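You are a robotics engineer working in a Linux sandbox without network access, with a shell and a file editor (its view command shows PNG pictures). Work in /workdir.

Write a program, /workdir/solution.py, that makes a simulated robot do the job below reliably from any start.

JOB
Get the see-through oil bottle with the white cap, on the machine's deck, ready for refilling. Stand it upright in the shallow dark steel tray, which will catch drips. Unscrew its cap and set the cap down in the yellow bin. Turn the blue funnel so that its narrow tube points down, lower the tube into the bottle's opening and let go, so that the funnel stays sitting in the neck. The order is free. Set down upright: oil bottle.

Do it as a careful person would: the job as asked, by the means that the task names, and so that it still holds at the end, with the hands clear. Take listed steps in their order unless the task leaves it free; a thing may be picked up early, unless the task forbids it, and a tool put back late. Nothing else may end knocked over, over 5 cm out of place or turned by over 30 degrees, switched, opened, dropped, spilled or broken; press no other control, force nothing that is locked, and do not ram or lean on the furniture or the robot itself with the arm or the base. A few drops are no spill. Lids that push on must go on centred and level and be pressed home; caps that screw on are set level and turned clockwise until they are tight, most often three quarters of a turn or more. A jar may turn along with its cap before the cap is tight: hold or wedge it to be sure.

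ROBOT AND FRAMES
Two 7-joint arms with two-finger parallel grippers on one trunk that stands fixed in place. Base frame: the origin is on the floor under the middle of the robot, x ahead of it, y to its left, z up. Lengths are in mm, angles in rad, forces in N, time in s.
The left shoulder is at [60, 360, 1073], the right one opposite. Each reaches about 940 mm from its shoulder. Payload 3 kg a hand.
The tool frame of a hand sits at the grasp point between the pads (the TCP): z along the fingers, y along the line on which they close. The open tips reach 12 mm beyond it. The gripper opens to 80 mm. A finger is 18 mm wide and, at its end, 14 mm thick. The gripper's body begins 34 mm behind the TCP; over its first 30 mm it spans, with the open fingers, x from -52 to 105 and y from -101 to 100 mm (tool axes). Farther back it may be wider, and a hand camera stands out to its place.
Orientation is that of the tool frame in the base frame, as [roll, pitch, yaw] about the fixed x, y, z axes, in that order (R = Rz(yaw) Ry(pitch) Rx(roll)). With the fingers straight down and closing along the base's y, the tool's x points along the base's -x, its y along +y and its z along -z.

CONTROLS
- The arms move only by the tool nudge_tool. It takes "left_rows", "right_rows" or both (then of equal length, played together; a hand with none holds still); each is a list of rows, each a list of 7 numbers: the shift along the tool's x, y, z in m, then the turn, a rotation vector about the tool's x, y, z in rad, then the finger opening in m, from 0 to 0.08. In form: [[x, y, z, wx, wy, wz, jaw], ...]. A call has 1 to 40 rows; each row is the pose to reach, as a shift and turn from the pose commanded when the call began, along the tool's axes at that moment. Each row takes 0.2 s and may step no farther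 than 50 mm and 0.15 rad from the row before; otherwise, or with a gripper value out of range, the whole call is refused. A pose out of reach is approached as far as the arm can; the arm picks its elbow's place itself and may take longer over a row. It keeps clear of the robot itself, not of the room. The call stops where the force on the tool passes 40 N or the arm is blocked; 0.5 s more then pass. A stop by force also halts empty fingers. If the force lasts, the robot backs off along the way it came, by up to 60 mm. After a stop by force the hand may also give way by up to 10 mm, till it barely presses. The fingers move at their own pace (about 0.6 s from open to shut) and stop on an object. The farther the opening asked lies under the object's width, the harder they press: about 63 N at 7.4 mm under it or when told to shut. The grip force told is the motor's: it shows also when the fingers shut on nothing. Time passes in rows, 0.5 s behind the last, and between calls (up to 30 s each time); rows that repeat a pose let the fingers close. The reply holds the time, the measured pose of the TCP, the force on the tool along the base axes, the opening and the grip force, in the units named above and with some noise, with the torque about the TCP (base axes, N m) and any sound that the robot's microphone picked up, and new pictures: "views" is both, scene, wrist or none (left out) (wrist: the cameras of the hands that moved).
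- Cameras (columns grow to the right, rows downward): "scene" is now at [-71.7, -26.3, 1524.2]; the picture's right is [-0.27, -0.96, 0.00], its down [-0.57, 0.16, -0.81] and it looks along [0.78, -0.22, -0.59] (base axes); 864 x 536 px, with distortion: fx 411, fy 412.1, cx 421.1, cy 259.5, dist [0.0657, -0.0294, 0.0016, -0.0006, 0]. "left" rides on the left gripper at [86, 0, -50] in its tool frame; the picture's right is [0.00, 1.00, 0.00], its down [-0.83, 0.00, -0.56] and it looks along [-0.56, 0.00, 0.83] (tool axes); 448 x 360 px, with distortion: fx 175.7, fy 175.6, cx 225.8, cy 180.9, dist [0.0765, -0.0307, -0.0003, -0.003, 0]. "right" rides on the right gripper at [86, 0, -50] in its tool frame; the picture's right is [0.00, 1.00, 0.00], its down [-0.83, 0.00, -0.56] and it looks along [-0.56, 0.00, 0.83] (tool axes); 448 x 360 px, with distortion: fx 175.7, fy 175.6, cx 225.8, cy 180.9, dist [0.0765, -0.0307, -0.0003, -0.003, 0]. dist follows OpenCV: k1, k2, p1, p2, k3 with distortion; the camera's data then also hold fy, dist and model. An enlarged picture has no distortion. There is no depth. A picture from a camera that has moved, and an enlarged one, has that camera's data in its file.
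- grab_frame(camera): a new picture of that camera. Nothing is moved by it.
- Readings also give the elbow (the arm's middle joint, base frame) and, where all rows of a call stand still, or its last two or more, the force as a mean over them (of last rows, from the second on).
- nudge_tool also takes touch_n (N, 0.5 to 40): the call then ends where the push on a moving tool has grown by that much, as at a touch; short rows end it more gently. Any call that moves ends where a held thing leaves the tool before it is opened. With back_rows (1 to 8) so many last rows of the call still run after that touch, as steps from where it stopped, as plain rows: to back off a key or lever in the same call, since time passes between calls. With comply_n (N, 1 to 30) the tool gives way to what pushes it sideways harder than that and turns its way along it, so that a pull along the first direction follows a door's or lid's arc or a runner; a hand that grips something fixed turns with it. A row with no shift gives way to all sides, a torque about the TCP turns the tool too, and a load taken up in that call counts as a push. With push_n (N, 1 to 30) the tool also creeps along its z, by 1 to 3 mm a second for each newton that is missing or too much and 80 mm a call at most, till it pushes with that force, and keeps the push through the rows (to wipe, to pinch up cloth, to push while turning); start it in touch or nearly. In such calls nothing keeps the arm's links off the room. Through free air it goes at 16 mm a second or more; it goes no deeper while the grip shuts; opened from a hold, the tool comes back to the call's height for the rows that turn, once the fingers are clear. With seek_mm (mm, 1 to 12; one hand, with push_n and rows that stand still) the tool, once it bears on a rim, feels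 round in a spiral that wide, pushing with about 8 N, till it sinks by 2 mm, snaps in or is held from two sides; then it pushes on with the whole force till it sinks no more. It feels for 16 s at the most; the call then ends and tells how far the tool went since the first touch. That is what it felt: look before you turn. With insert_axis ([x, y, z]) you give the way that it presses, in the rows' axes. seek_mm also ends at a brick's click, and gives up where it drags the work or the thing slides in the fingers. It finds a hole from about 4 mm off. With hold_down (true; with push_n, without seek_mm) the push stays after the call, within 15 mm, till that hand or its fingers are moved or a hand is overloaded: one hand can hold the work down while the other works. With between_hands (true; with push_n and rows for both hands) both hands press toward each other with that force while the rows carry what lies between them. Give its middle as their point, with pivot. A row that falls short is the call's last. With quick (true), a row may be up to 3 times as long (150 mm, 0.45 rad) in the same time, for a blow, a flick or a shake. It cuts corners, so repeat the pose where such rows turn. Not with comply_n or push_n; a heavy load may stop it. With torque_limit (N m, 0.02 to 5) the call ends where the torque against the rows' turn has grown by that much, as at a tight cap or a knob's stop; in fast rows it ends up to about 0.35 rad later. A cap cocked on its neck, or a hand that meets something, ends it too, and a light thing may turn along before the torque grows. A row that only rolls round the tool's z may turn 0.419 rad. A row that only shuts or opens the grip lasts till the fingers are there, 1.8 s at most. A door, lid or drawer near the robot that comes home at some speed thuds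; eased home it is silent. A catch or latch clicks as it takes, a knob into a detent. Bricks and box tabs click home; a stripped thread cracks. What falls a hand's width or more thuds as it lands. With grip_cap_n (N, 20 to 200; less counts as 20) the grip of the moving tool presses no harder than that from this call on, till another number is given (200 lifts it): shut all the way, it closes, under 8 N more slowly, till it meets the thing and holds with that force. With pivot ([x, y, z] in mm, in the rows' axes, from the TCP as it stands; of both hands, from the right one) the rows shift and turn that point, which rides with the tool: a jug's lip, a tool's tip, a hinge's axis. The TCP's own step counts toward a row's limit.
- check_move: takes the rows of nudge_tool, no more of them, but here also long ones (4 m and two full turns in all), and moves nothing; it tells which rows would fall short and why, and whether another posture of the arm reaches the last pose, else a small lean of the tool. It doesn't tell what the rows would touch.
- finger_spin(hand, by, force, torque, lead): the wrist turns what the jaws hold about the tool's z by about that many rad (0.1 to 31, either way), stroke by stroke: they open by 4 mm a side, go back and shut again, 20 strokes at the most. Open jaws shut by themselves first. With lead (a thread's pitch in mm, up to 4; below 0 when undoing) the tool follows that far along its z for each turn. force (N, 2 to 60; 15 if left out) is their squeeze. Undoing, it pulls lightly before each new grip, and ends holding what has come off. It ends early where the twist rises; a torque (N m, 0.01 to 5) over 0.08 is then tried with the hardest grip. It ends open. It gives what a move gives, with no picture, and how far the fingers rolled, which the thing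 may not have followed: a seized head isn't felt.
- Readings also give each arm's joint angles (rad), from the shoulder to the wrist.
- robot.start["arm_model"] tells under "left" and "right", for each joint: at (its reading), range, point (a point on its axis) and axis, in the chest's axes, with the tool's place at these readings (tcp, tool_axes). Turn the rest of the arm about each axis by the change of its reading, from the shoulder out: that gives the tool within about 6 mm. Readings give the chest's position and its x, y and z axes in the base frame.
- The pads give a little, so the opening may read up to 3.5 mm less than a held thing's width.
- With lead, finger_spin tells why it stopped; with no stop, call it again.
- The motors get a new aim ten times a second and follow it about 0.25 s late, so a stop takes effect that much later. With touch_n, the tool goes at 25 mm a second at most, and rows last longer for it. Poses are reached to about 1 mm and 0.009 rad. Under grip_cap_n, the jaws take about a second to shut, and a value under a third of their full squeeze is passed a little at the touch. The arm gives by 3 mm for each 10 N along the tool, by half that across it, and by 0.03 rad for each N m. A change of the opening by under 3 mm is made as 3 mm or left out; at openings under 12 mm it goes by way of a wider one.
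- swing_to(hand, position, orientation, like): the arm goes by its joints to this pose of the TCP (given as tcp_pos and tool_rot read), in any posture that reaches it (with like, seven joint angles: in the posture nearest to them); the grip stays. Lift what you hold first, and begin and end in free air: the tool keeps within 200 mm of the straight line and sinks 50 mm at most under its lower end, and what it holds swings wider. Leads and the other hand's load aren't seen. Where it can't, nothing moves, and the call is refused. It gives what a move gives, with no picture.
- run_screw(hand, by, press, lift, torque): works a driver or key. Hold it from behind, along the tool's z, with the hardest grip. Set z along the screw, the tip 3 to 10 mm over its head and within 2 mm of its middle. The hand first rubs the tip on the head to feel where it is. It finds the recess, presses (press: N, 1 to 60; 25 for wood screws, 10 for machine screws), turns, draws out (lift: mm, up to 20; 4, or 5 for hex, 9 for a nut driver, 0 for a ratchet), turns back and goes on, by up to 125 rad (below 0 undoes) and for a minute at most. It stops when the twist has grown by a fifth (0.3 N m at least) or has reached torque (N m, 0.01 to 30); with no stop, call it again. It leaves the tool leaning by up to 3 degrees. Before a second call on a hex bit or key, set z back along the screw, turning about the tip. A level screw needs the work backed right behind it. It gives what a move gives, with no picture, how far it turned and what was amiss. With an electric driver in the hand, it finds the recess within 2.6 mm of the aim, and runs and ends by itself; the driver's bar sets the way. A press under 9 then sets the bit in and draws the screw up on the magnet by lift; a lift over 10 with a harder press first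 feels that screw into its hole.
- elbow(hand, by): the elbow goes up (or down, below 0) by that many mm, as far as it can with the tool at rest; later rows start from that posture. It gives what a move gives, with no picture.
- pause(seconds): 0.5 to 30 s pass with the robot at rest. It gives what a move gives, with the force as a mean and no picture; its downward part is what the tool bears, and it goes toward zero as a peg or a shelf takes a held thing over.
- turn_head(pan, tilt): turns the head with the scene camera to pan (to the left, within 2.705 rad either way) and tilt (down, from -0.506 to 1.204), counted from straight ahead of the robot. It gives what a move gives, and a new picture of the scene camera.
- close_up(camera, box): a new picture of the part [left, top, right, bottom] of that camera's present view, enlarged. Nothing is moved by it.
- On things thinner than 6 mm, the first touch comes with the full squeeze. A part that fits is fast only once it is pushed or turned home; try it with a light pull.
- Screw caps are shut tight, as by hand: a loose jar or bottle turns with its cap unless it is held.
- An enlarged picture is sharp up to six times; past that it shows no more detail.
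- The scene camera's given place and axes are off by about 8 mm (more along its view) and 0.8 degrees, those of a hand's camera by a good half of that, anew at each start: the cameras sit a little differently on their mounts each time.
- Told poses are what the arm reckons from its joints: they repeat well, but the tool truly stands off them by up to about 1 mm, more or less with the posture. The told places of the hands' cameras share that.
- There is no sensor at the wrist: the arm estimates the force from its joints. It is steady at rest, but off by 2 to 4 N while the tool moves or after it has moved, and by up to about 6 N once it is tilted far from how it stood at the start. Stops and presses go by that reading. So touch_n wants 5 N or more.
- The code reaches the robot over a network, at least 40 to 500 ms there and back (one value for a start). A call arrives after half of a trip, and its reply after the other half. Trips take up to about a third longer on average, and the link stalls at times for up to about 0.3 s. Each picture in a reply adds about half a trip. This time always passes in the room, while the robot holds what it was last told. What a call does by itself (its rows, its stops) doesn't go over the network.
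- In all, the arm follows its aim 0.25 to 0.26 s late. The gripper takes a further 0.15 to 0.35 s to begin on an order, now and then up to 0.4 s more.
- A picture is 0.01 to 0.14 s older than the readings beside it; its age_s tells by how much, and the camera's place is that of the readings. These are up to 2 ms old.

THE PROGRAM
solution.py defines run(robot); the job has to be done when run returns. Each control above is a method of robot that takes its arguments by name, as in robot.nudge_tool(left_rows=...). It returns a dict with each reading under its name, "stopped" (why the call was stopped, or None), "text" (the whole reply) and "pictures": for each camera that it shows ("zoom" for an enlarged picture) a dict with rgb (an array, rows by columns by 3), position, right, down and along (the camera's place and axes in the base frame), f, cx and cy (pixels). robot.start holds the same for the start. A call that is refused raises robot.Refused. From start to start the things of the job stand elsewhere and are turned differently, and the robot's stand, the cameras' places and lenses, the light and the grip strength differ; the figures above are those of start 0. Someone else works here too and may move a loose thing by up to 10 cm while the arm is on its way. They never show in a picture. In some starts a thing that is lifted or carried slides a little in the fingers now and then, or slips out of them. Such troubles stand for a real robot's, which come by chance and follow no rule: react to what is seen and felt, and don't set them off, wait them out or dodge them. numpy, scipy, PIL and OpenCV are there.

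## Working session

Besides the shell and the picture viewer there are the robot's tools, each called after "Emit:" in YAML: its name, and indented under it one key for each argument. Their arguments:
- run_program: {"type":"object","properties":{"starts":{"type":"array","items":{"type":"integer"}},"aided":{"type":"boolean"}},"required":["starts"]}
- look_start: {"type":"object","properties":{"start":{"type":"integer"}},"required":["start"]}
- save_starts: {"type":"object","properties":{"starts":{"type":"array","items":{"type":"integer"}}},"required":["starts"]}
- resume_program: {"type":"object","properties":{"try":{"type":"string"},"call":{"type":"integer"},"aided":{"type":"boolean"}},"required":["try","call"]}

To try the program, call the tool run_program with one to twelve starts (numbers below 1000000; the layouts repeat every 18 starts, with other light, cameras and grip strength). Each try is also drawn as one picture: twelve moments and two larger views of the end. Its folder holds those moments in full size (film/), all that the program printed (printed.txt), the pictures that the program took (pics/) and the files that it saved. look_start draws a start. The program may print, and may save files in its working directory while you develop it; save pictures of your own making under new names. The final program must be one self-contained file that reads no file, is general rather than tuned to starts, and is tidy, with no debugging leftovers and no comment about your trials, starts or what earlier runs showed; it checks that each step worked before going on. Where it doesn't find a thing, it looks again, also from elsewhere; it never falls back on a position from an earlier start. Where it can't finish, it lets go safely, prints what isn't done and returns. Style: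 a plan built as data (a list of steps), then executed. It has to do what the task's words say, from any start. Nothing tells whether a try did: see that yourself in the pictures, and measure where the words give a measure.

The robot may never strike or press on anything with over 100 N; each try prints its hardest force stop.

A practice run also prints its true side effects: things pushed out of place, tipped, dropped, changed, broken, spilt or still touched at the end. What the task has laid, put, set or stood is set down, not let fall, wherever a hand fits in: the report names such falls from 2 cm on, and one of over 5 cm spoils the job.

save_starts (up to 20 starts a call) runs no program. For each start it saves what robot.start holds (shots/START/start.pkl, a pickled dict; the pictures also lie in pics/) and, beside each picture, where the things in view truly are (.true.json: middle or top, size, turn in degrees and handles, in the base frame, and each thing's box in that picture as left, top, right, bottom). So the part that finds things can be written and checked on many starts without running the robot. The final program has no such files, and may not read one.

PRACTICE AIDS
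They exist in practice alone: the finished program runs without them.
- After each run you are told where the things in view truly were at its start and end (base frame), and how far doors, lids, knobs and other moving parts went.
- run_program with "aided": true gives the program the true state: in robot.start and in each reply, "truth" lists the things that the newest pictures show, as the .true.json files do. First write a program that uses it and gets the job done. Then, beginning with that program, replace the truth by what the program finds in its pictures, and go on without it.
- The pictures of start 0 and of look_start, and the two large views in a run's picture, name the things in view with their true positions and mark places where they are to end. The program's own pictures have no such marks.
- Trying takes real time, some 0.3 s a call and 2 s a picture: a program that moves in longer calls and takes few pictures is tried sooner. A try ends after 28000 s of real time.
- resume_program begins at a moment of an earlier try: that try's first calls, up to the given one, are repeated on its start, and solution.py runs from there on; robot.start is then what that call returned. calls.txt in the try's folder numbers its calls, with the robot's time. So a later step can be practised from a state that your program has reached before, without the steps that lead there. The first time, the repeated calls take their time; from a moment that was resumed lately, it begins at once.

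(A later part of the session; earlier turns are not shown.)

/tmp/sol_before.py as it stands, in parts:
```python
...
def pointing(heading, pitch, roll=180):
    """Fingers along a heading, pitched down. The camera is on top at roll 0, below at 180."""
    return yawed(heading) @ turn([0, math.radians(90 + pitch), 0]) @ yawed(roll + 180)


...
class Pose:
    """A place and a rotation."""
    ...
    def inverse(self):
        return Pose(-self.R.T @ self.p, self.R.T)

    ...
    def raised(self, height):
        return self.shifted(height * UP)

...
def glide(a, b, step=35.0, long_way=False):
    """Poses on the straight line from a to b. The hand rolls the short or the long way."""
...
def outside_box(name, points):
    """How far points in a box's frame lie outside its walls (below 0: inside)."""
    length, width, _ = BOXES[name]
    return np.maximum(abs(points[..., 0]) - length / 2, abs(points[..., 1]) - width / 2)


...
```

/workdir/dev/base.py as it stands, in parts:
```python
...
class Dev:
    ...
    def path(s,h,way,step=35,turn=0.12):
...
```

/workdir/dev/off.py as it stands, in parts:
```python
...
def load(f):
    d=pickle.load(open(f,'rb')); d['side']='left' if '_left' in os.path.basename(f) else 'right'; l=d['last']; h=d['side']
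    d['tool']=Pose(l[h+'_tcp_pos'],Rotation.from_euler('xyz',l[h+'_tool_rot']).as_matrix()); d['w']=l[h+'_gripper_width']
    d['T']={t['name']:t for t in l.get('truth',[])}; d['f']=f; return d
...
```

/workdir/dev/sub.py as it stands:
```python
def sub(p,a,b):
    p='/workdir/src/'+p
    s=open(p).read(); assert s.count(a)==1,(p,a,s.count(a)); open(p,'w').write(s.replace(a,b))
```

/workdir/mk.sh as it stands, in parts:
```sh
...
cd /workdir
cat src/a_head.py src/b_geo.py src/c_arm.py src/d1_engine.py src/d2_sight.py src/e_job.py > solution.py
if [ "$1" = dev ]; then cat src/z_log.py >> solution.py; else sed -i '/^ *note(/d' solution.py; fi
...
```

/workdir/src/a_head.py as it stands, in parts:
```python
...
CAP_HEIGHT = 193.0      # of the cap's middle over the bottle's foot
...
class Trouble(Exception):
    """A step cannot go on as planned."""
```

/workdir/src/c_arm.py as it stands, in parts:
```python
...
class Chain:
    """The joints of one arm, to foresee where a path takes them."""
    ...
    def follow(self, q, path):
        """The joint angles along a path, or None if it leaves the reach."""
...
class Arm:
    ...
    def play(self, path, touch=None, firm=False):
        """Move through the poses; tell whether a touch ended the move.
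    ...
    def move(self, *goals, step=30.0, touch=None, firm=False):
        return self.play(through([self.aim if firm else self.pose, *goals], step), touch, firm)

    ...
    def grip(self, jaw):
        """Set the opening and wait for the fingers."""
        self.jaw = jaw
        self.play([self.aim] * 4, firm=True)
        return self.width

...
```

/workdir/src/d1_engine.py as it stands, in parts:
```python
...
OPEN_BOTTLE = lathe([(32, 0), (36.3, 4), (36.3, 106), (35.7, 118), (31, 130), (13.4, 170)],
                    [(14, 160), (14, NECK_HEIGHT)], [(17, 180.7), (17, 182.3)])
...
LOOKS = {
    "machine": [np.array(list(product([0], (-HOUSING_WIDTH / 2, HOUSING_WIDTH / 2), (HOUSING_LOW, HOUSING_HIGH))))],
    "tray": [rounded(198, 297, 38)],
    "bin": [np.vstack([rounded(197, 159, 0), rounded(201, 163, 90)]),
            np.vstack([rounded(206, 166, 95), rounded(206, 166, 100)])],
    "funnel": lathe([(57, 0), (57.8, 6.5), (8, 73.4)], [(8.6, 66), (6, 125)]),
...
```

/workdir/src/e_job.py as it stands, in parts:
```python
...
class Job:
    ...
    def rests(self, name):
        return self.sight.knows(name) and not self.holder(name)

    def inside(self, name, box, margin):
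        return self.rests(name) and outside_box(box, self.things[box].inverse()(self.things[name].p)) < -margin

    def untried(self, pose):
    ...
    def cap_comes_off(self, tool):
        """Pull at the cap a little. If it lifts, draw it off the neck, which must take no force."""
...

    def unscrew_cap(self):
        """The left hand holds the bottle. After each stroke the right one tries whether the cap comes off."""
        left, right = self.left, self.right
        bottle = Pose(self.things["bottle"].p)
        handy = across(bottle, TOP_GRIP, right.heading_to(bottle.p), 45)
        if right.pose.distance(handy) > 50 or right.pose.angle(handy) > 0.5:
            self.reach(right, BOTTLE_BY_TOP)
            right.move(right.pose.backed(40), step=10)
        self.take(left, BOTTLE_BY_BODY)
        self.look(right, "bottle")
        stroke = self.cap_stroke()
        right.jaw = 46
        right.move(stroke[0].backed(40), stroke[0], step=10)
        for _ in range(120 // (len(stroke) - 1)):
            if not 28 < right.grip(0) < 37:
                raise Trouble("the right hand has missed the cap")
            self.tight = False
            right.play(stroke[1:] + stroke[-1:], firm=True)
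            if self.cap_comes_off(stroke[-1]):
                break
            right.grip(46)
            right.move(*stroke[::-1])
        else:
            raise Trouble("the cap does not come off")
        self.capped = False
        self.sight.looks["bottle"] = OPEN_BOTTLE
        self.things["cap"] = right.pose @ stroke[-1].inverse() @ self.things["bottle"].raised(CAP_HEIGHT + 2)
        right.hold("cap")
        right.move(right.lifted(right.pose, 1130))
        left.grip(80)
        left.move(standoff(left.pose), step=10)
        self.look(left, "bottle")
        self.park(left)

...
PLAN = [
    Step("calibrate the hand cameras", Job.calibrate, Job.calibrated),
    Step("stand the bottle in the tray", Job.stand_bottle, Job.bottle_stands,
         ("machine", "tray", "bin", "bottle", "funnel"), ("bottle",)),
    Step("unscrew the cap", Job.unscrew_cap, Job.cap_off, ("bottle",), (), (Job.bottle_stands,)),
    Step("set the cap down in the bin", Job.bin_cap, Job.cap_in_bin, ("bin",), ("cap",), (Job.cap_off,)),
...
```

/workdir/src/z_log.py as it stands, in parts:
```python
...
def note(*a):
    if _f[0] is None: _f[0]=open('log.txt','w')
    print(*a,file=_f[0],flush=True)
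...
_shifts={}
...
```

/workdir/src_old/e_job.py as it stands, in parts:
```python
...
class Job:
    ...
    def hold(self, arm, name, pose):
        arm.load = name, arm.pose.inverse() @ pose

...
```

Emit:
resume_program:
  try: "033_start256"
  call: 147
  aided: true

```text
start 256: the program ran to its end; ended at 352 s after 8 calls; force stops 0; side effects: none; picture: runs/034_start256/film.png
truly, at the start (base frame, mm): lube oil bottle middle [749.0, -203.0, 959.0], turned -124.0 degrees; purge tray middle [792.0, 147.0, 880.0], turned 85.0 degrees; yellow regrind bin middle [878.0, -424.0, 910.0], turned -161.0 degrees; funnel middle [810.0, -70.0, 922.0], turned -90.0 degrees; oil bottle top [749.0, -203.0, 864.0], turned -124.0 degrees; lube oil bottle cap middle [749.0, -203.0, 1053.0], turned -124.0 degrees; work gloves middle [818.0, 448.0, 873.0], turned -85.0 degrees
truly, at the end (base frame, mm): lube oil bottle middle [758.0, 109.0, 963.0], turned -105.0 degrees; purge tray middle [792.0, 147.0, 880.0], turned 85.0 degrees; yellow regrind bin middle [878.0, -424.0, 910.0], turned -161.0 degrees; funnel middle [758.0, 119.0, 1070.0], turned 91.0 degrees; oil bottle top [758.0, 109.0, 868.0], turned -105.0 degrees
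t_elb
swing_to clock: 342.6
left_tcp_pos: [693.8, 173.8, 1177.6]
left_tool_rot: [2.529, 0.002, 0.792]
left_contact_force: [-0.4, -1.6, -3.4]
left_wrist_torque: [0.14, -0.31, 0.18]
left_gripper_width: 79.6
left_grasp_force: 0.1
left_joint angles: [-0.302, 0.052, 0.553, 1.923, 0.44, 0.681, -2.381]
left_elbow: [156.0, 344.0, 1385.1]
right_tcp_pos: [764.3, -124.5, 1009.3]
right_tool_rot: [-2.602, -0.548, -0.7]
right_contact_force: [-0.5, -1.7, 1.9]
right_wrist_torque: [-0.29, 0.3, 0.26]
right_gripper_width: 72.0
right_grasp_force: 0.0
right_joint angles: [-0.405, 0.616, 0.787, 1.782, -1.384, 0.396, -1.285]
right
swing_to clock: 344.2
left_tcp_pos: [693.8, 173.7, 1177.6]
left_tool_rot: [2.529, 0.002, 0.792]
left_contact_force: [-0.4, -0.8, -3.9]
left_wrist_torque: [0.07, -0.29, 0.09]
left_gripper_width: 79.6
left_grasp_force: 0.0
left_joint angles: [-0.302, 0.052, 0.553, 1.923, 0.44, 0.681, -2.381]
left_elbow: [156.0, 344.0, 1385.1]
right_tcp_pos: [753.7, -265.8, 1065.6]
right_tool_rot: [-2.607, -0.361, -1.55]
right_contact_force: [-2.4, 1.0, 2.0]
right_wrist_torque: [-0.23, -0.06, 0.17]
right_gripper_width: 72.0
right_grasp_force: 0.1
right_joint angles: [-0.302, 0.325, 0.538, 1.843, -0.932, 0.709, -0.881]
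rig
swing_to clock: 345.9
left_tcp_pos: [693.7, 173.8, 1177.6]
left_tool_rot: [2.529, 0.002, 0.792]
left_contact_force: [0.0, -0.6, -3.6]
left_wrist_torque: [0.04, -0.15, 0.02]
left_gripper_width: 79.6
left_grasp_force: 0.0
left_joint angles: [-0.302, 0.052, 0.553, 1.923, 0.44, 0.681, -2.381]
left_elbow: [156.0, 344.0, 1385.1]
right_tcp_pos: [674.1, -369.4, 1162.1]
right_tool_rot: [-2.677, -0.047, -2.381]
right_contact_force: [0.8, -0.6, 1.5]
right_wrist_torque: [-0.1, 0.22, 0.11]
right_gripper_width: 72.0
right_grasp_force: 0.0
right_joint angles: [-0.209, 0.014, 0.288, 1.909, -0.466, 0.997, -0.482]
right
swing_to clock: 347.5
left_tcp_pos: [693.8, 173.5, 1177.6]
left_tool_rot: [2.529, 0.002, 0.792]
left_contact_force: [0.5, -0.3, -2.7]
left_wrist_torque: [0.07, -0.04, 0.07]
left_gripper_width: 79.6
left_grasp_force: 0.0
left_joint angles: [-0.302, 0.052, 0.553, 1.923, 0.44, 0.681, -2.381]
left_elbow: [156.0, 344.0, 1385.1]
right_tcp_pos: [559.2, -399.9, 1250.8]
right_tool_rot: [-3.138, 0.18, 3.141]
right_contact_force: [0.6, -0.4, 2.8]
right_wrist_torque: [0.03, 0.14, 0.06]
right_gripper_width: 72.0
right_grasp_force: 0.0
right_joint angles: [-0.045, -0.297, -0.031, 1.979, 0.0, 1.279, -0.077]
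right_elb
nudge_tool 
True [-0.  -0.3 -0.   2.   0.   1.3 -0.1]
```

```bash
cd /workdir; for f in $(grep -l "left the tool\|slipped" runs/*/log.txt); do if ! grep -q "PROVOKED" $f; then echo "=== $f"; grep -n -B4 -A1 "left the tool" $f | cut -c1-210; fi; done 2>/dev/null | head -120
```

```text
=== runs/018_start15/log.txt
112-   75 see bottle x1 ok q1.07/0.00 n1 [794.8  55.8 864.1] tilt 0.0 yaw 19 err [-0.2 -0.1  0.1] dtilt 0.0
113-76 l t178.2 n14 [639.9 300.4 1199.1] F[-2.5 0.6 -2.8] w79.9/0.1 q[0.13 -0.19 -0.11 2.13 0.66 0.77 0.42]
114-cpu 1.4
115-== set the cap down in the bin
116:77 r t184.6 n16 [858.2 -404.3 1035.5] F[3.1 -2.0 -0.4] w0.0/46.2 q[-0.24 0.8 0.29 1.04 -0.15 1.13 -0.04] >> heard: thud stopped in row 15 (right hand): the held thing left the tool; the commanded pose is no
117-      * lube oil bottle cap [902.0, -238.0, 874.0] 51.0 159
=== runs/027_start201/log.txt
133-72 r t236.6 n24 [811.6 -564.7 1024.8] F[-22.7 1.7 -3.7] w33.3/65.4 q[-0.59 0.7 0.48 1.31 -0.46 0.97 -1.24] >> stops so far: 1, the hardest at 60 N
134-      * lube oil bottle [783.0, -641.0, 963.0] -21.0 54
135-      * yellow regrind bin [920.0, -629.0, 911.0] 0.0 0
136-      * lube oil bottle cap [811.0, -570.0, 1019.0] -5.0 54
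137:73 r t237.9 n3 [830.0 -568.4 1028.3] F[-0.7 0.7 0.9] w20.7/0.0 q[-0.63 0.7 0.51 1.37 -0.57 0.78 -1.55] >> stops so far: 1, the hardest at 60 N stopped in row 3 (right hand): the held thing left the tool; th
138-      * lube oil bottle [737.0, -591.0, 896.0] -33.0 90
=== runs/027_start205/log.txt
147-100 r t220.2 n2 [899.8 -168.5 970.7] F[-2.6 -1.2 -3.2] w16.0/63.4 q[0.1 0.87 0.16 1.33 -0.05 0.17 -0.11]
148-      * funnel [900.0, -158.0, 932.0] 94.0 0
149-101 r t222.5 n5 [899.5 -168.4 1016.0] F[-1.1 -2.1 -3.3] w16.0/64.3 q[0.1 0.8 0.16 1.33 -0.05 0.24 -0.11]
150-      * funnel [900.0, -158.0, 977.0] 94.0 0
151:102 r t224.3 n24 [854.5 -174.4 1036.8] F[-1.4 -0.9 -3.3] w0.0/48.7 q[-0.15 0.67 0.49 1.6 0.33 0.09 0.07] >> stopped in row 6 (right hand): the held thing left the tool; the commanded pose is now the measure
152-      * funnel [863.0, -102.0, 923.0] 91.0 0
--
173-122 r t256.0 n2 [861.8 -112.2 971.6] F[-1.4 -1.9 -2.7] w16.0/64.1 q[0.12 0.81 0.18 1.44 -0.6 0.14 0.49]
174-      * funnel [862.0, -101.0, 933.0] 91.0 0
175-123 r t258.1 n5 [862.2 -112.0 1016.2] F[-2.8 -3.7 -2.2] w16.0/64.0 q[0.09 0.74 0.23 1.44 -0.56 0.22 0.44]
176-      * funnel [863.0, -101.0, 977.0] 91.0 0
177:124 r t262.5 n24 [748.0 -179.9 1082.4] F[-1.8 2.8 -3.1] w0.0/48.9 q[-0.98 0.93 1.42 2.04 0.32 0.03 1.16] >> stopped in row 19 (right hand): the held thing left the tool; the commanded pose is now the measur
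178-      * funnel [792.0, -19.0, 935.0] 9.0 11
=== runs/028_start201/log.txt
130-   84 see bottle x1 ok q1.06/0.00 n1 [793.1  51.1 863.9] tilt 0.3 yaw 31 err [ 0.7  0.3 -0.1] dtilt 0.3
131-85 l t198.5 n22 [558.8 400.9 1249.1] F[-0.2 2.2 0.5] w80.1/0.1 q[0.25 -0.31 -0.28 1.98 -0.08 1.28 -0.01]
132-cpu 1.2
133-== set the cap down in the bin
134:86 r t211.3 n24 [787.8 -360.5 1057.0] F[-1.0 -0.8 0.5] w0.0/44.8 q[-0.27 0.36 0.28 1.8 0.29 0.49 0.82] >> heard: thud stopped in row 18 (right hand): the held thing left the tool; the commanded pose is now 
135-      * lube oil bottle cap [844.0, -321.0, 871.0] 49.0 7
--
165-110 r t256.1 n2 [846.6 -320.4 886.2] F[-0.1 -2.0 -0.1] w32.4/65.9 q[-0.12 0.8 0.2 1.52 -0.34 0.41 0.27]
166-      * lube oil bottle cap [844.0, -320.0, 878.0] 48.0 0
167-111 r t258.1 n5 [846.2 -320.2 930.8] F[-1.0 -0.6 0.5] w32.4/66.2 q[-0.13 0.73 0.22 1.52 -0.32 0.48 0.25]
168-      * lube oil bottle cap [844.0, -320.0, 922.0] 48.0 0
169:112 r t270.3 n23 [841.7 -324.4 1129.9] F[-0.9 -1.3 -0.8] w0.0/46.4 q[-0.16 0.53 0.28 1.32 -0.21 0.9 0.12] >> heard: thud stopped in row 7 (right hand): the held thing left the tool; the commanded pose is no
170-      * lube oil bottle cap [976.0, -340.0, 868.0] 32.0 0
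```

```bash
cd /workdir; python3 -B - <<'E'
import sys; sys.path.insert(0,'dev')
from sub import sub
sub('e_job.py','''        return self.rests(name) and outside_box(box, self.things[box].inverse()(self.things[name].p)) < -margin
''','''        return (self.rests(name) and box in self.things
                and outside_box(box, self.things[box].inverse()(self.things[name].p)) < -margin)
''')
sub('e_job.py','''    def unscrew_cap(self):
        """The left hand holds the bottle. After each stroke the right one tries whether the cap comes off."""
''','''    def turn_cap(self, stroke):
        """Turn the cap stroke by stroke till it comes off. Tell whether the hand has it, or finds the neck bare."""
        arm = self.right
        for _ in range(120 // (len(stroke) - 1)):
            width = arm.grip(0)
            if not self.tight and 22 < width <= 29:
                arm.grip(46)
                return False
            if not 29 < width < 37:
                raise Trouble("the right hand has missed the cap")
            self.tight = False
            arm.play(stroke[1:] + stroke[-1:], firm=True)
            if self.cap_comes_off(stroke[-1]):
                return True
            arm.grip(46)
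            arm.move(*stroke[::-1])
        raise Trouble("the cap does not come off")

    def unscrew_cap(self):
        """The left hand holds the bottle while the right one takes the cap off."""
''')
sub('e_job.py','''        for _ in range(120 // (len(stroke) - 1)):
            if not 28 < right.grip(0) < 37:
                raise Trouble("the right hand has missed the cap")
            self.tight = False
            right.play(stroke[1:] + stroke[-1:], firm=True)
            if self.cap_comes_off(stroke[-1]):
                break
            right.grip(46)
            right.move(*stroke[::-1])
        else:
            raise Trouble("the cap does not come off")
        self.capped = False
        self.sight.looks["bottle"] = OPEN_BOTTLE
        self.things["cap"] = right.pose @ stroke[-1].inverse() @ self.things["bottle"].raised(CAP_HEIGHT + 2)
        right.hold("cap")
''','''        if self.turn_cap(stroke):
            self.things["cap"] = right.pose @ stroke[-1].inverse() @ self.things["bottle"].raised(CAP_HEIGHT + 2)
            right.hold("cap")
        self.capped = False
        self.sight.looks["bottle"] = OPEN_BOTTLE
''')
E
cat >> src/z_log.py <<'E'

_bc=PLAN[3].do
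def _bc2(job):
    _bc(job)
    if 'recap' in _shifts:
        _shifts.pop('recap'); job.capped=True; job.sight.looks['bottle']=LOOKS['bottle']; del job.things['cap']; note('RECAP')
PLAN[3]=PLAN[3]._replace(do=_bc2)
E
./mk.sh dev; printf 'shift recap 0 0 0\nshift recap 0 0 0\n' > dev/queue.txt
grep -h "^[0-9]* r .* w3[0-9.]*/[3-9][0-9]" runs/03[0-3]*/log.txt | grep -o " w3[0-9.]*/" | sort | uniq -c | tr '\n' ' '
cat > dev/tz.py <<'E'
import sys,glob; sys.path.insert(0,'/workdir/dev')
from st import *
np.set_printoptions(precision=2,suppress=True,linewidth=200)
for f in sorted(glob.glob('shots/*/start.pkl'))[:40]:
    st=pickle.load(open(f,'rb'))
    out=[]
    for side,y in (('right',-400),('left',400)):
        c=Chain(st,side); out.append(c.follow(c.zero,glide(c.tool,Pose([560,y,1250],pointing(0,80))))[-1]); 
    print(f,*out, st['left_tool_rot'])
E
python3 -B dev/tz.py
```

```text
1548 solution.py
      3  w32.1/     101  w32.2/     169  w32.3/     136  w32.4/     181  w32.5/     159  w32.6/      30  w32.7/      36  w32.8/       1  w33.1/ shots/0/start.pkl [-0.01 -0.29 -0.06  1.97 -0.01  1.29 -0.07] [ 0.19 -0.3  -0.23  1.97 -0.06  1.29 -0.03] [-3.141, 0.0, -3.142]
shots/1/start.pkl [-0.07 -0.29 -0.01  1.97  0.01  1.29 -0.08] [ 0.12 -0.3  -0.17  1.97 -0.04  1.29 -0.04] [3.142, 0.0, 3.141]
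shots/10/start.pkl [-0.01 -0.29 -0.06  1.97 -0.01  1.29 -0.07] [ 0.07 -0.29 -0.13  1.97 -0.03  1.29 -0.05] [-3.141, 0.0, 3.141]
shots/11/start.pkl [-0.03 -0.29 -0.05  1.97  0.    1.29 -0.08] [ 0.23 -0.3  -0.27  1.97 -0.08  1.29 -0.02] [3.14, 0.0, 3.141]
shots/12/start.pkl [-0.03 -0.29 -0.05  1.97 -0.    1.29 -0.08] [ 0.02 -0.29 -0.09  1.97 -0.01  1.29 -0.06] [-3.142, 0.0, -3.141]
shots/13/start.pkl [-0.03 -0.29 -0.05  1.97 -0.    1.29 -0.08] [ 0.33 -0.31 -0.35  1.97 -0.11  1.29  0.01] [3.14, 0.0, 3.14]
shots/14/start.pkl [-0.03 -0.29 -0.05  1.97 -0.    1.28 -0.08] [ 0.13 -0.3  -0.18  1.97 -0.05  1.29 -0.04] [3.142, 0.0, 3.142]
shots/15/start.pkl [-0.05 -0.29 -0.03  1.97  0.    1.29 -0.08] [ 0.14 -0.3  -0.19  1.97 -0.05  1.29 -0.04] [3.141, 0.0, -3.141]
shots/16/start.pkl [ 0.03 -0.29 -0.1   1.97 -0.02  1.29 -0.06] [ 0.11 -0.3  -0.16  1.97 -0.04  1.29 -0.05] [3.142, 0.0, 3.141]
shots/17/start.pkl [-0.01 -0.29 -0.06  1.97 -0.    1.29 -0.07] [ 0.08 -0.29 -0.14  1.97 -0.03  1.29 -0.05] [3.142, 0.0, 3.141]
shots/2/start.pkl [-0.04 -0.29 -0.04  1.97  0.    1.29 -0.08] [ 0.15 -0.3  -0.2   1.97 -0.05  1.29 -0.04] [3.142, 0.0, 3.141]
shots/3/start.pkl [-0.04 -0.29 -0.04  1.97  0.    1.29 -0.08] [ 0.28 -0.31 -0.31  1.97 -0.09  1.29 -0.01] [-3.14, 0.002, -3.141]
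shots/4/start.pkl [-0.02 -0.29 -0.05  1.97 -0.    1.28 -0.07] [ 0.11 -0.3  -0.16  1.97 -0.04  1.29 -0.05] [-3.142, 0.0, -3.14]
shots/5/start.pkl [ 0.02 -0.29 -0.09  1.97 -0.01  1.29 -0.07] [ 0.2  -0.3  -0.24  1.97 -0.07  1.29 -0.02] [3.142, 0.0, -3.141]
shots/6/start.pkl [-0.02 -0.29 -0.05  1.97 -0.    1.29 -0.07] [ 0.12 -0.3  -0.17  1.97 -0.04  1.29 -0.04] [-3.141, 0.0, -3.141]
shots/7/start.pkl [-0.08 -0.29 -0.01  1.97  0.01  1.29 -0.09] [ 0.17 -0.3  -0.22  1.97 -0.06  1.29 -0.03] [-3.141, 0.0, 3.141]
shots/8/start.pkl [ 0.   -0.29 -0.07  1.97 -0.01  1.29 -0.07] [ 0.08 -0.3  -0.14  1.97 -0.03  1.29 -0.05] [-3.14, 0.002, -3.14]
shots/9/start.pkl [ 0.02 -0.29 -0.09  1.97 -0.02  1.29 -0.06] [ 0.09 -0.3  -0.15  1.97 -0.04  1.29 -0.05] [3.141, 0.0, -3.141]
```

Emit:
run_program:
  starts: [270,271]
  aided: true

```text
start 270: the program ran to its end; ended at 369 s after 160 calls; force stops 0; side effects: none; picture: runs/035_start270/film.png
truly, at the start (base frame, mm): lube oil bottle middle [868.0, -199.0, 959.0], turned -148.0 degrees; purge tray middle [890.0, 150.0, 880.0], turned 0.0 degrees; yellow regrind bin middle [863.0, -490.0, 910.0], turned -123.0 degrees; funnel middle [860.0, -70.0, 922.0], turned -90.0 degrees; oil bottle top [868.0, -199.0, 864.0], turned -148.0 degrees; lube oil bottle cap middle [868.0, -199.0, 1053.0], turned -148.0 degrees
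truly, at the end (base frame, mm): lube oil bottle middle [846.0, 93.0, 963.0], turned -133.0 degrees; purge tray middle [890.0, 150.0, 880.0], turned 0.0 degrees; yellow regrind bin middle [863.0, -490.0, 910.0], turned -123.0 degrees; funnel middle [836.0, 94.0, 1070.0], turned 176.0 degrees; oil bottle top [846.0, 93.0, 868.0], turned -133.0 degrees
truly, parts that move: injection unit slides from 0 (shut) to 240 (open) mm: 0 at the start, 0 to 0 on the way, 0 at the end
Done.

start 271: the program ran to its end; ended at 370 s after 156 calls; force stops 0; side effects: none; picture: runs/035_start271/film.png
truly, at the start (base frame, mm): lube oil bottle middle [880.0, -216.0, 959.0], turned -148.0 degrees; purge tray middle [749.0, 78.0, 880.0], turned -91.0 degrees; yellow regrind bin middle [842.0, -487.0, 910.0], turned -148.0 degrees; funnel middle [678.0, -183.0, 922.0], turned -100.0 degrees; oil bottle top [880.0, -216.0, 864.0], turned -148.0 degrees
truly, at the end (base frame, mm): lube oil bottle middle [749.0, 74.0, 963.0], turned -128.0 degrees; purge tray middle [749.0, 78.0, 880.0], turned -91.0 degrees; yellow regrind bin middle [842.0, -487.0, 910.0], turned -148.0 degrees; funnel middle [749.0, 84.0, 1070.0], turned 90.0 degrees; oil bottle top [749.0, 74.0, 868.0], turned -128.0 degrees; work gloves middle [768.0, 398.0, 873.0], turned -85.0 degrees
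truly, parts that move: injection unit slides from 0 (shut) to 240 (open) mm: 0 at the start, 0 to 0 on the way, 0 at the end
Done.
```

```bash
cd /workdir; for r in 270 271; do awk '/RECAP/{f=1} f' runs/035_start$r/log.txt | cut -c1-170 | head -48; done
```

```text
RECAP
cpu 6.2
== unscrew the cap
94 r t233.5 n18 [802.3 63.3 1129.5] F[-0.5 -1.1 -1.0] w56.2/0.0 q[0.36 0.67 0.21 1.27 -0.19 0.44 0.08]
   95 see bottle x1 ok q0.84/0.40 n6 [849.1  94.6 864. ] tilt 0.1 yaw 16 err [3.2 1.4 0. ] dtilt 0.1
96 r t237.6 n4 [823.9 79.7 1091.4] F[-0.9 -2.3 -1.4] w56.2/0.0 q[0.39 0.81 0.2 1.13 -0.2 0.43 0.07]
97 r t239.9 n8 [847.8 93.7 1064.2] F[-2.7 -1.4 -0.5] w56.2/0.0 q[0.42 1.0 0.2 0.87 -0.2 0.5 0.04]
   98 see bottle x1 ok q0.89/0.43 n6 [847.2  93.9 864.6] tilt 0.1 yaw 16 err [1.2 0.8 0.6] dtilt 0.1
99 r t242.6 n5 [824.0 78.2 1092.1] F[-0.3 -1.5 -0.6] w56.2/0.1 q[0.39 0.81 0.2 1.13 -0.2 0.43 0.06]
100 l t248.2 n22 [818.5 170.3 962.9] F[1.2 1.6 1.2] w79.9/0.2 q[-0.07 0.83 0.14 1.48 1.71 1.19 0.81]
   101 see bottle x1 ok q0.90/0.49 n6 [845.7  93.1 863.7] tilt 0.1 yaw 16 err [-0.2 -0.1 -0.3] dtilt 0.1
102 l t251.1 n3 [828.5 138.1 958.3] F[2.0 -0.7 1.3] w79.9/0.0 q[-0.0 0.87 0.12 1.4 1.74 1.16 0.82]
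103 l t253.6 n9 [843.8 99.6 956.4] F[0.3 2.3 2.2] w79.9/0.1 q[0.05 0.94 0.14 1.29 1.76 1.09 0.85]
   104 see bottle x1 ok q1.00/0.00 n1 [845.5  92.7 863.1] tilt 0.1 yaw 16 err [-0.5 -0.5 -0.9] dtilt 0.1
105 l t256.1 n4 [843.7 99.5 956.7] F[0.1 2.2 1.8] w71.0/67.8 q[0.05 0.94 0.14 1.29 1.76 1.1 0.85]
   106 see bottle x1 ok q0.81/0.32 n6 [847.7  93.3 864.2] tilt 0.1 yaw 16 err [0.8 0.1 0.2] dtilt 0.1
107 r t259.4 n8 [845.9 92.9 1063.5] F[-1.6 -0.4 -0.6] w46.2/0.1 q[0.61 1.03 -0.14 0.77 -0.3 0.64 0.6]
108 r t261.8 n4 [845.9 93.0 1063.5] F[-1.8 -0.1 -0.6] w27.4/67.8 q[0.61 1.03 -0.14 0.77 -0.31 0.64 0.61]
109 r t263.7 n4 [845.9 93.0 1063.5] F[-1.9 -0.3 -0.8] w46.2/0.0 q[0.61 1.03 -0.14 0.77 -0.31 0.64 0.61]
110 r t265.1 n3 [825.6 81.3 1130.4] F[-1.2 -1.1 -0.2] w46.2/0.0 q[0.63 0.84 -0.14 0.94 -0.31 0.66 0.59]
111 l t267.0 n4 [843.7 99.6 956.7] F[0.5 2.2 1.4] w79.9/0.0 q[0.05 0.94 0.14 1.29 1.76 1.09 0.85]
112 l t269.4 n8 [817.9 170.1 961.2] F[0.7 1.0 0.3] w79.9/0.0 q[-0.06 0.83 0.13 1.48 1.73 1.2 0.8]
   113 see bottle x1 ok q1.05/0.00 n1 [845.4  92.7 863.4] tilt 0.1 yaw 16 err [-1.6 -0.4 -0.6] dtilt 0.1
114 l t275.1 n22 [561.2 400.9 1250.3] F[-0.5 -1.2 -1.4] w79.9/0.0 q[-0.01 -0.29 -0.06 1.97 -0.01 1.29 -0.07]
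cpu 3.3
== set the cap down in the bin
115 r t280.0 n20 [843.2 -451.0 1010.7] F[0.3 3.7 1.1] w46.2/0.2 q[-0.02 0.68 -0.03 1.35 -0.64 0.88 -1.77]
   116 see bin x1 ok q1.07/0.00 n1 [ 863.6 -489.   861.3] tilt 0.0 yaw 57 err [0.6 1.  1.3] dtilt 0.0
   116 see cap x1 ok q0.81/0.22 n4 [ 854.7 -429.5  872. ] tilt 0.0 yaw 0 err [ 0.7  1.5 -0. ] dtilt 0.0
cpu 0.4
== turn the funnel over
117 r t285.9 n19 [810.4 -76.2 1028.4] F[-1.7 -1.1 -0.8] w43.3/0.0 q[0.44 0.59 -0.11 1.66 -0.17 0.13 0.28]
   118 see funnel x1 ok q1.03/0.00 n1 [860.9 -61.4 860.2] tilt 0.0 yaw -90 err [ 0.9 -1.4  0.7] dtilt 0.0
119 r t289.1 n4 [831.9 -68.1 991.0] F[-3.0 -1.4 -1.9] w43.3/0.1 q[0.44 0.72 -0.11 1.55 -0.17 0.09 0.28]
120 r t291.6 n9 [859.7 -61.4 960.7] F[-1.6 -0.2 -2.0] w43.3/0.2 q[0.42 0.86 -0.09 1.38 -0.16 0.13 0.27]
   121 see funnel x1 ok q0.98/0.00 n1 [860.3 -60.2 860.1] tilt 0.0 yaw -90 err [ 0.3 -0.2  0.6] dtilt 0.0
122 r t294.3 n4 [859.5 -62.2 961.5] F[-1.0 -0.9 0.1] w16.3/67.8 q[0.41 0.85 -0.09 1.38 -0.16 0.13 0.27]
123 r t295.4 n2 [859.6 -62.1 971.1] F[0.0 -2.7 -1.9] w16.3/67.7 q[0.41 0.84 -0.08 1.38 -0.15 0.14 0.26]
      * funnel [860.0, -72.0, 932.0] -90.0 0
124 r t298.2 n8 [859.5 -121.9 1016.7] F[-1.5 -1.5 -1.0] w16.3/67.9 q[0.26 0.7 0.02 1.5 -0.14 0.16 0.14]
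      * funnel [860.0, -131.0, 978.0] -90.0 0
125 r t303.8 n23 [734.9 -195.3 1099.3] F[-0.5 -3.3 -2.1] w16.3/67.8 q[-1.06 1.08 1.6 2.05 0.91 -0.11 0.91]
      * funnel [743.0, -161.0, 1117.0] 150.0 120
   126 see funnel x1 ok q0.94/0.00 n1 [ 779.2 -118.5 1148.9] tilt 118.9 yaw 151 err [-0.3  0.1  2.3] dtilt -1.1
127 l t312.7 n15 [756.5 -19.4 1122.2] F[1.4 3.5 0.8] w36.3/0.1 q[0.16 0.73 0.16 1.27 1.49 1.33 0.3]
   129 see funnel x2 ok q0.81/0.00 n1 [ 779.1 -119.1 1148.2] tilt 120.6 yaw 152 err [ 0.5 -1.1 -0. ] dtilt 0.6
130 l t315.6 n3 [753.8 -54.2 1119.1] F[1.9 2.2 2.0] w36.3/0.1 q[0.21 0.75 0.17 1.24 1.48 1.24 0.31]
131 l t317.9 n8 [750.6 -93.2 1115.5] F[0.6 2.4 2.1] w36.3/0.0 q[0.26 0.8 0.18 1.17 1.48 1.18 0.33]
RECAP
cpu 5.6
== unscrew the cap
88 r t220.8 n15 [702.9 43.0 1129.5] F[-1.1 -0.3 3.6] w56.4/0.0 q[0.21 0.35 0.36 1.78 -0.33 0.25 0.23]
   89 see bottle x1 ok q0.85/0.42 n6 [751.4  77.6 864. ] tilt 0.2 yaw 17 err [ 2.6  3.2 -0. ] dtilt 0.2
90 r t224.3 n5 [726.5 61.1 1091.7] F[-1.1 -1.5 2.8] w56.4/0.1 q[0.28 0.48 0.3 1.68 -0.39 0.22 0.28]
91 r t226.8 n9 [750.2 75.9 1063.2] F[-0.2 -0.9 1.7] w56.4/0.0 q[0.33 0.6 0.25 1.56 -0.42 0.23 0.3]
   92 see bottle x1 ok q0.79/0.22 n6 [749.2  76.3 864. ] tilt 0.2 yaw 17 err [0.4 1.9 0. ] dtilt 0.2
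93 r t229.5 n5 [726.8 61.3 1091.3] F[-0.9 -1.2 2.3] w56.4/0.0 q[0.3 0.48 0.28 1.68 -0.39 0.22 0.29]
94 l t235.1 n22 [719.8 154.3 961.3] F[-1.7 2.3 -2.9] w80.0/0.1 q[0.16 0.57 -0.11 1.91 1.9 1.32 0.64]
   95 see bottle x1 ok q0.92/0.29 n6 [748.7  74.7 864.2] tilt 0.2 yaw 17 err [-0.2  0.3  0.2] dtilt 0.2
96 l t238.3 n4 [732.0 118.5 958.4] F[-0.8 1.0 -3.2] w80.0/0.0 q[0.19 0.62 -0.08 1.84 1.94 1.26 0.65]
97 l t240.7 n8 [746.0 82.3 955.9] F[-0.3 3.0 -2.5] w80.0/0.0 q[0.22 0.67 -0.04 1.76 1.97 1.21 0.67]
   98 see bottle x1 ok q1.09/0.00 n1 [748.5  74.4 863.9] tilt 0.2 yaw 17 err [-0.3  0.  -0.1] dtilt 0.2
99 l t243.2 n4 [746.1 82.6 956.2] F[-0.1 3.0 -2.4] w71.0/62.0 q[0.22 0.67 -0.04 1.76 1.97 1.21 0.66]
   100 see bottle x1 ok q0.76/0.34 n6 [748.5  74.4 863.9] tilt 0.2 yaw 17 err [-0.3  0.  -0.1] dtilt 0.2
101 r t246.3 n7 [747.1 74.0 1063.1] F[-1.6 -0.8 2.8] w46.4/0.0 q[0.58 0.58 -0.03 1.53 -0.64 0.34 0.84]
102 r t249.0 n4 [746.9 74.1 1063.0] F[0.1 -2.1 2.7] w27.4/61.8 q[0.58 0.58 -0.04 1.53 -0.64 0.34 0.84]
103 r t251.0 n4 [747.0 75.1 1063.1] F[-0.9 -0.8 2.9] w46.4/0.0 q[0.58 0.58 -0.04 1.53 -0.64 0.34 0.84]
104 r t252.3 n3 [727.3 61.9 1130.2] F[-1.0 -0.9 3.0] w46.4/0.0 q[0.55 0.43 0.02 1.59 -0.57 0.42 0.76]
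105 l t254.3 n4 [746.1 82.7 956.1] F[0.0 0.7 -2.7] w80.0/0.0 q[0.22 0.67 -0.04 1.76 1.97 1.21 0.66]
106 l t256.6 n8 [720.5 152.6 961.4] F[-1.2 0.9 -3.4] w80.0/0.2 q[0.16 0.58 -0.11 1.9 1.91 1.32 0.64]
   107 see bottle x1 ok q1.05/0.00 n1 [748.8  74.2 863.9] tilt 0.2 yaw 17 err [ 0.  -0.2 -0.1] dtilt 0.2
108 l t262.3 n22 [562.6 400.7 1251.3] F[-1.4 -0.8 -1.6] w80.0/0.0 q[0.16 -0.29 -0.21 1.96 -0.05 1.29 -0.04]
cpu 3.6
== set the cap down in the bin
109 r t267.3 n16 [839.3 -441.5 1015.5] F[-1.6 0.6 1.0] w46.4/0.1 q[0.03 0.91 0.0 0.89 -0.61 1.4 -1.42]
   110 see bin x1 ok q1.07/0.00 n1 [ 842.  -485.9  861.6] tilt 0.0 yaw 32 err [0.  1.1 1.6] dtilt 0.0
   110 see cap x1 ok q0.88/0.23 n4 [ 854.  -427.2  872. ] tilt 0.0 yaw 0 err [0.  2.8 0. ] dtilt 0.0
cpu 0.4
== turn the funnel over
111 r t282.1 n15 [636.1 -205.1 1026.7] F[-0.6 -0.4 2.6] w43.5/0.0 q[-0.32 0.07 0.66 2.29 1.38 0.17 -1.61]
      * funnel [727.0, -228.0, 922.0] -97.0 0
   112 see funnel x1 ok q0.81/0.18 n6 [ 727.9 -217.3  860.1] tilt 0.0 yaw -96 err [-0.2  0.8  0.6] dtilt 0.0
113 r t285.1 n4 [675.1 -225.5 1029.0] F[0.1 -0.2 2.3] w43.5/0.2 q[0.66 0.17 -0.33 2.32 0.64 -0.14 -0.47]
   114 see funnel x1 ok q0.97/0.00 n1 [ 728.7 -216.8  860.2] tilt 0.0 yaw -96 err [0.6 1.3 0.7] dtilt 0.0
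115 r t288.4 n4 [699.2 -221.7 989.7] F[-1.3 -0.1 2.5] w43.5/0.1 q[0.32 0.3 0.0 2.24 0.6 -0.21 -0.47]
116 r t290.9 n9 [726.9 -217.0 962.0] F[-1.4 -1.1 3.1] w43.5/0.0 q[0.27 0.42 0.05 2.14 0.56 -0.23 -0.45]
   117 see funnel x1 ok q0.95/0.37 n6 [ 727.8 -217.1  860.5] tilt 0.0 yaw -96 err [-0.2  0.9  1. ] dtilt 0.0
118 r t293.8 n4 [726.8 -217.2 962.2] F[-1.4 -1.1 3.8] w16.1/62.0 q[0.27 0.42 0.04 2.14 0.56 -0.23 -0.45]
119 r t294.9 n2 [726.7 -217.5 971.3] F[-1.0 -0.2 1.9] w16.1/62.2 q[0.3 0.4 0.01 2.14 0.57 -0.21 -0.46]
      * funnel [727.0, -228.0, 932.0] -97.0 0
120 r t297.1 n5 [726.7 -217.0 1016.4] F[-0.4 -0.4 2.7] w16.1/62.0 q[0.52 0.32 -0.22 2.14 0.58 -0.1 -0.43]
      * funnel [727.0, -227.0, 977.0] -97.0 0
121 r t302.6 n23 [717.1 -195.9 1100.3] F[-1.8 -0.6 3.3] w16.1/62.2 q[-1.08 1.06 1.65 2.04 1.26 -0.12 0.58]
      * funnel [726.0, -162.0, 1119.0] 150.0 120
   122 see funnel x1 ok q0.87/0.00 n1 [ 762.6 -118.5 1150. ] tilt 118.3 yaw 149 err [-0.1  1.4  1.2] dtilt -1.7
123 l t309.9 n15 [711.5 -71.3 1245.1] F[-1.5 1.2 -3.0] w35.9/0.0 q[0.44 0.53 0.03 1.07 0.64 1.17 -0.79]
```

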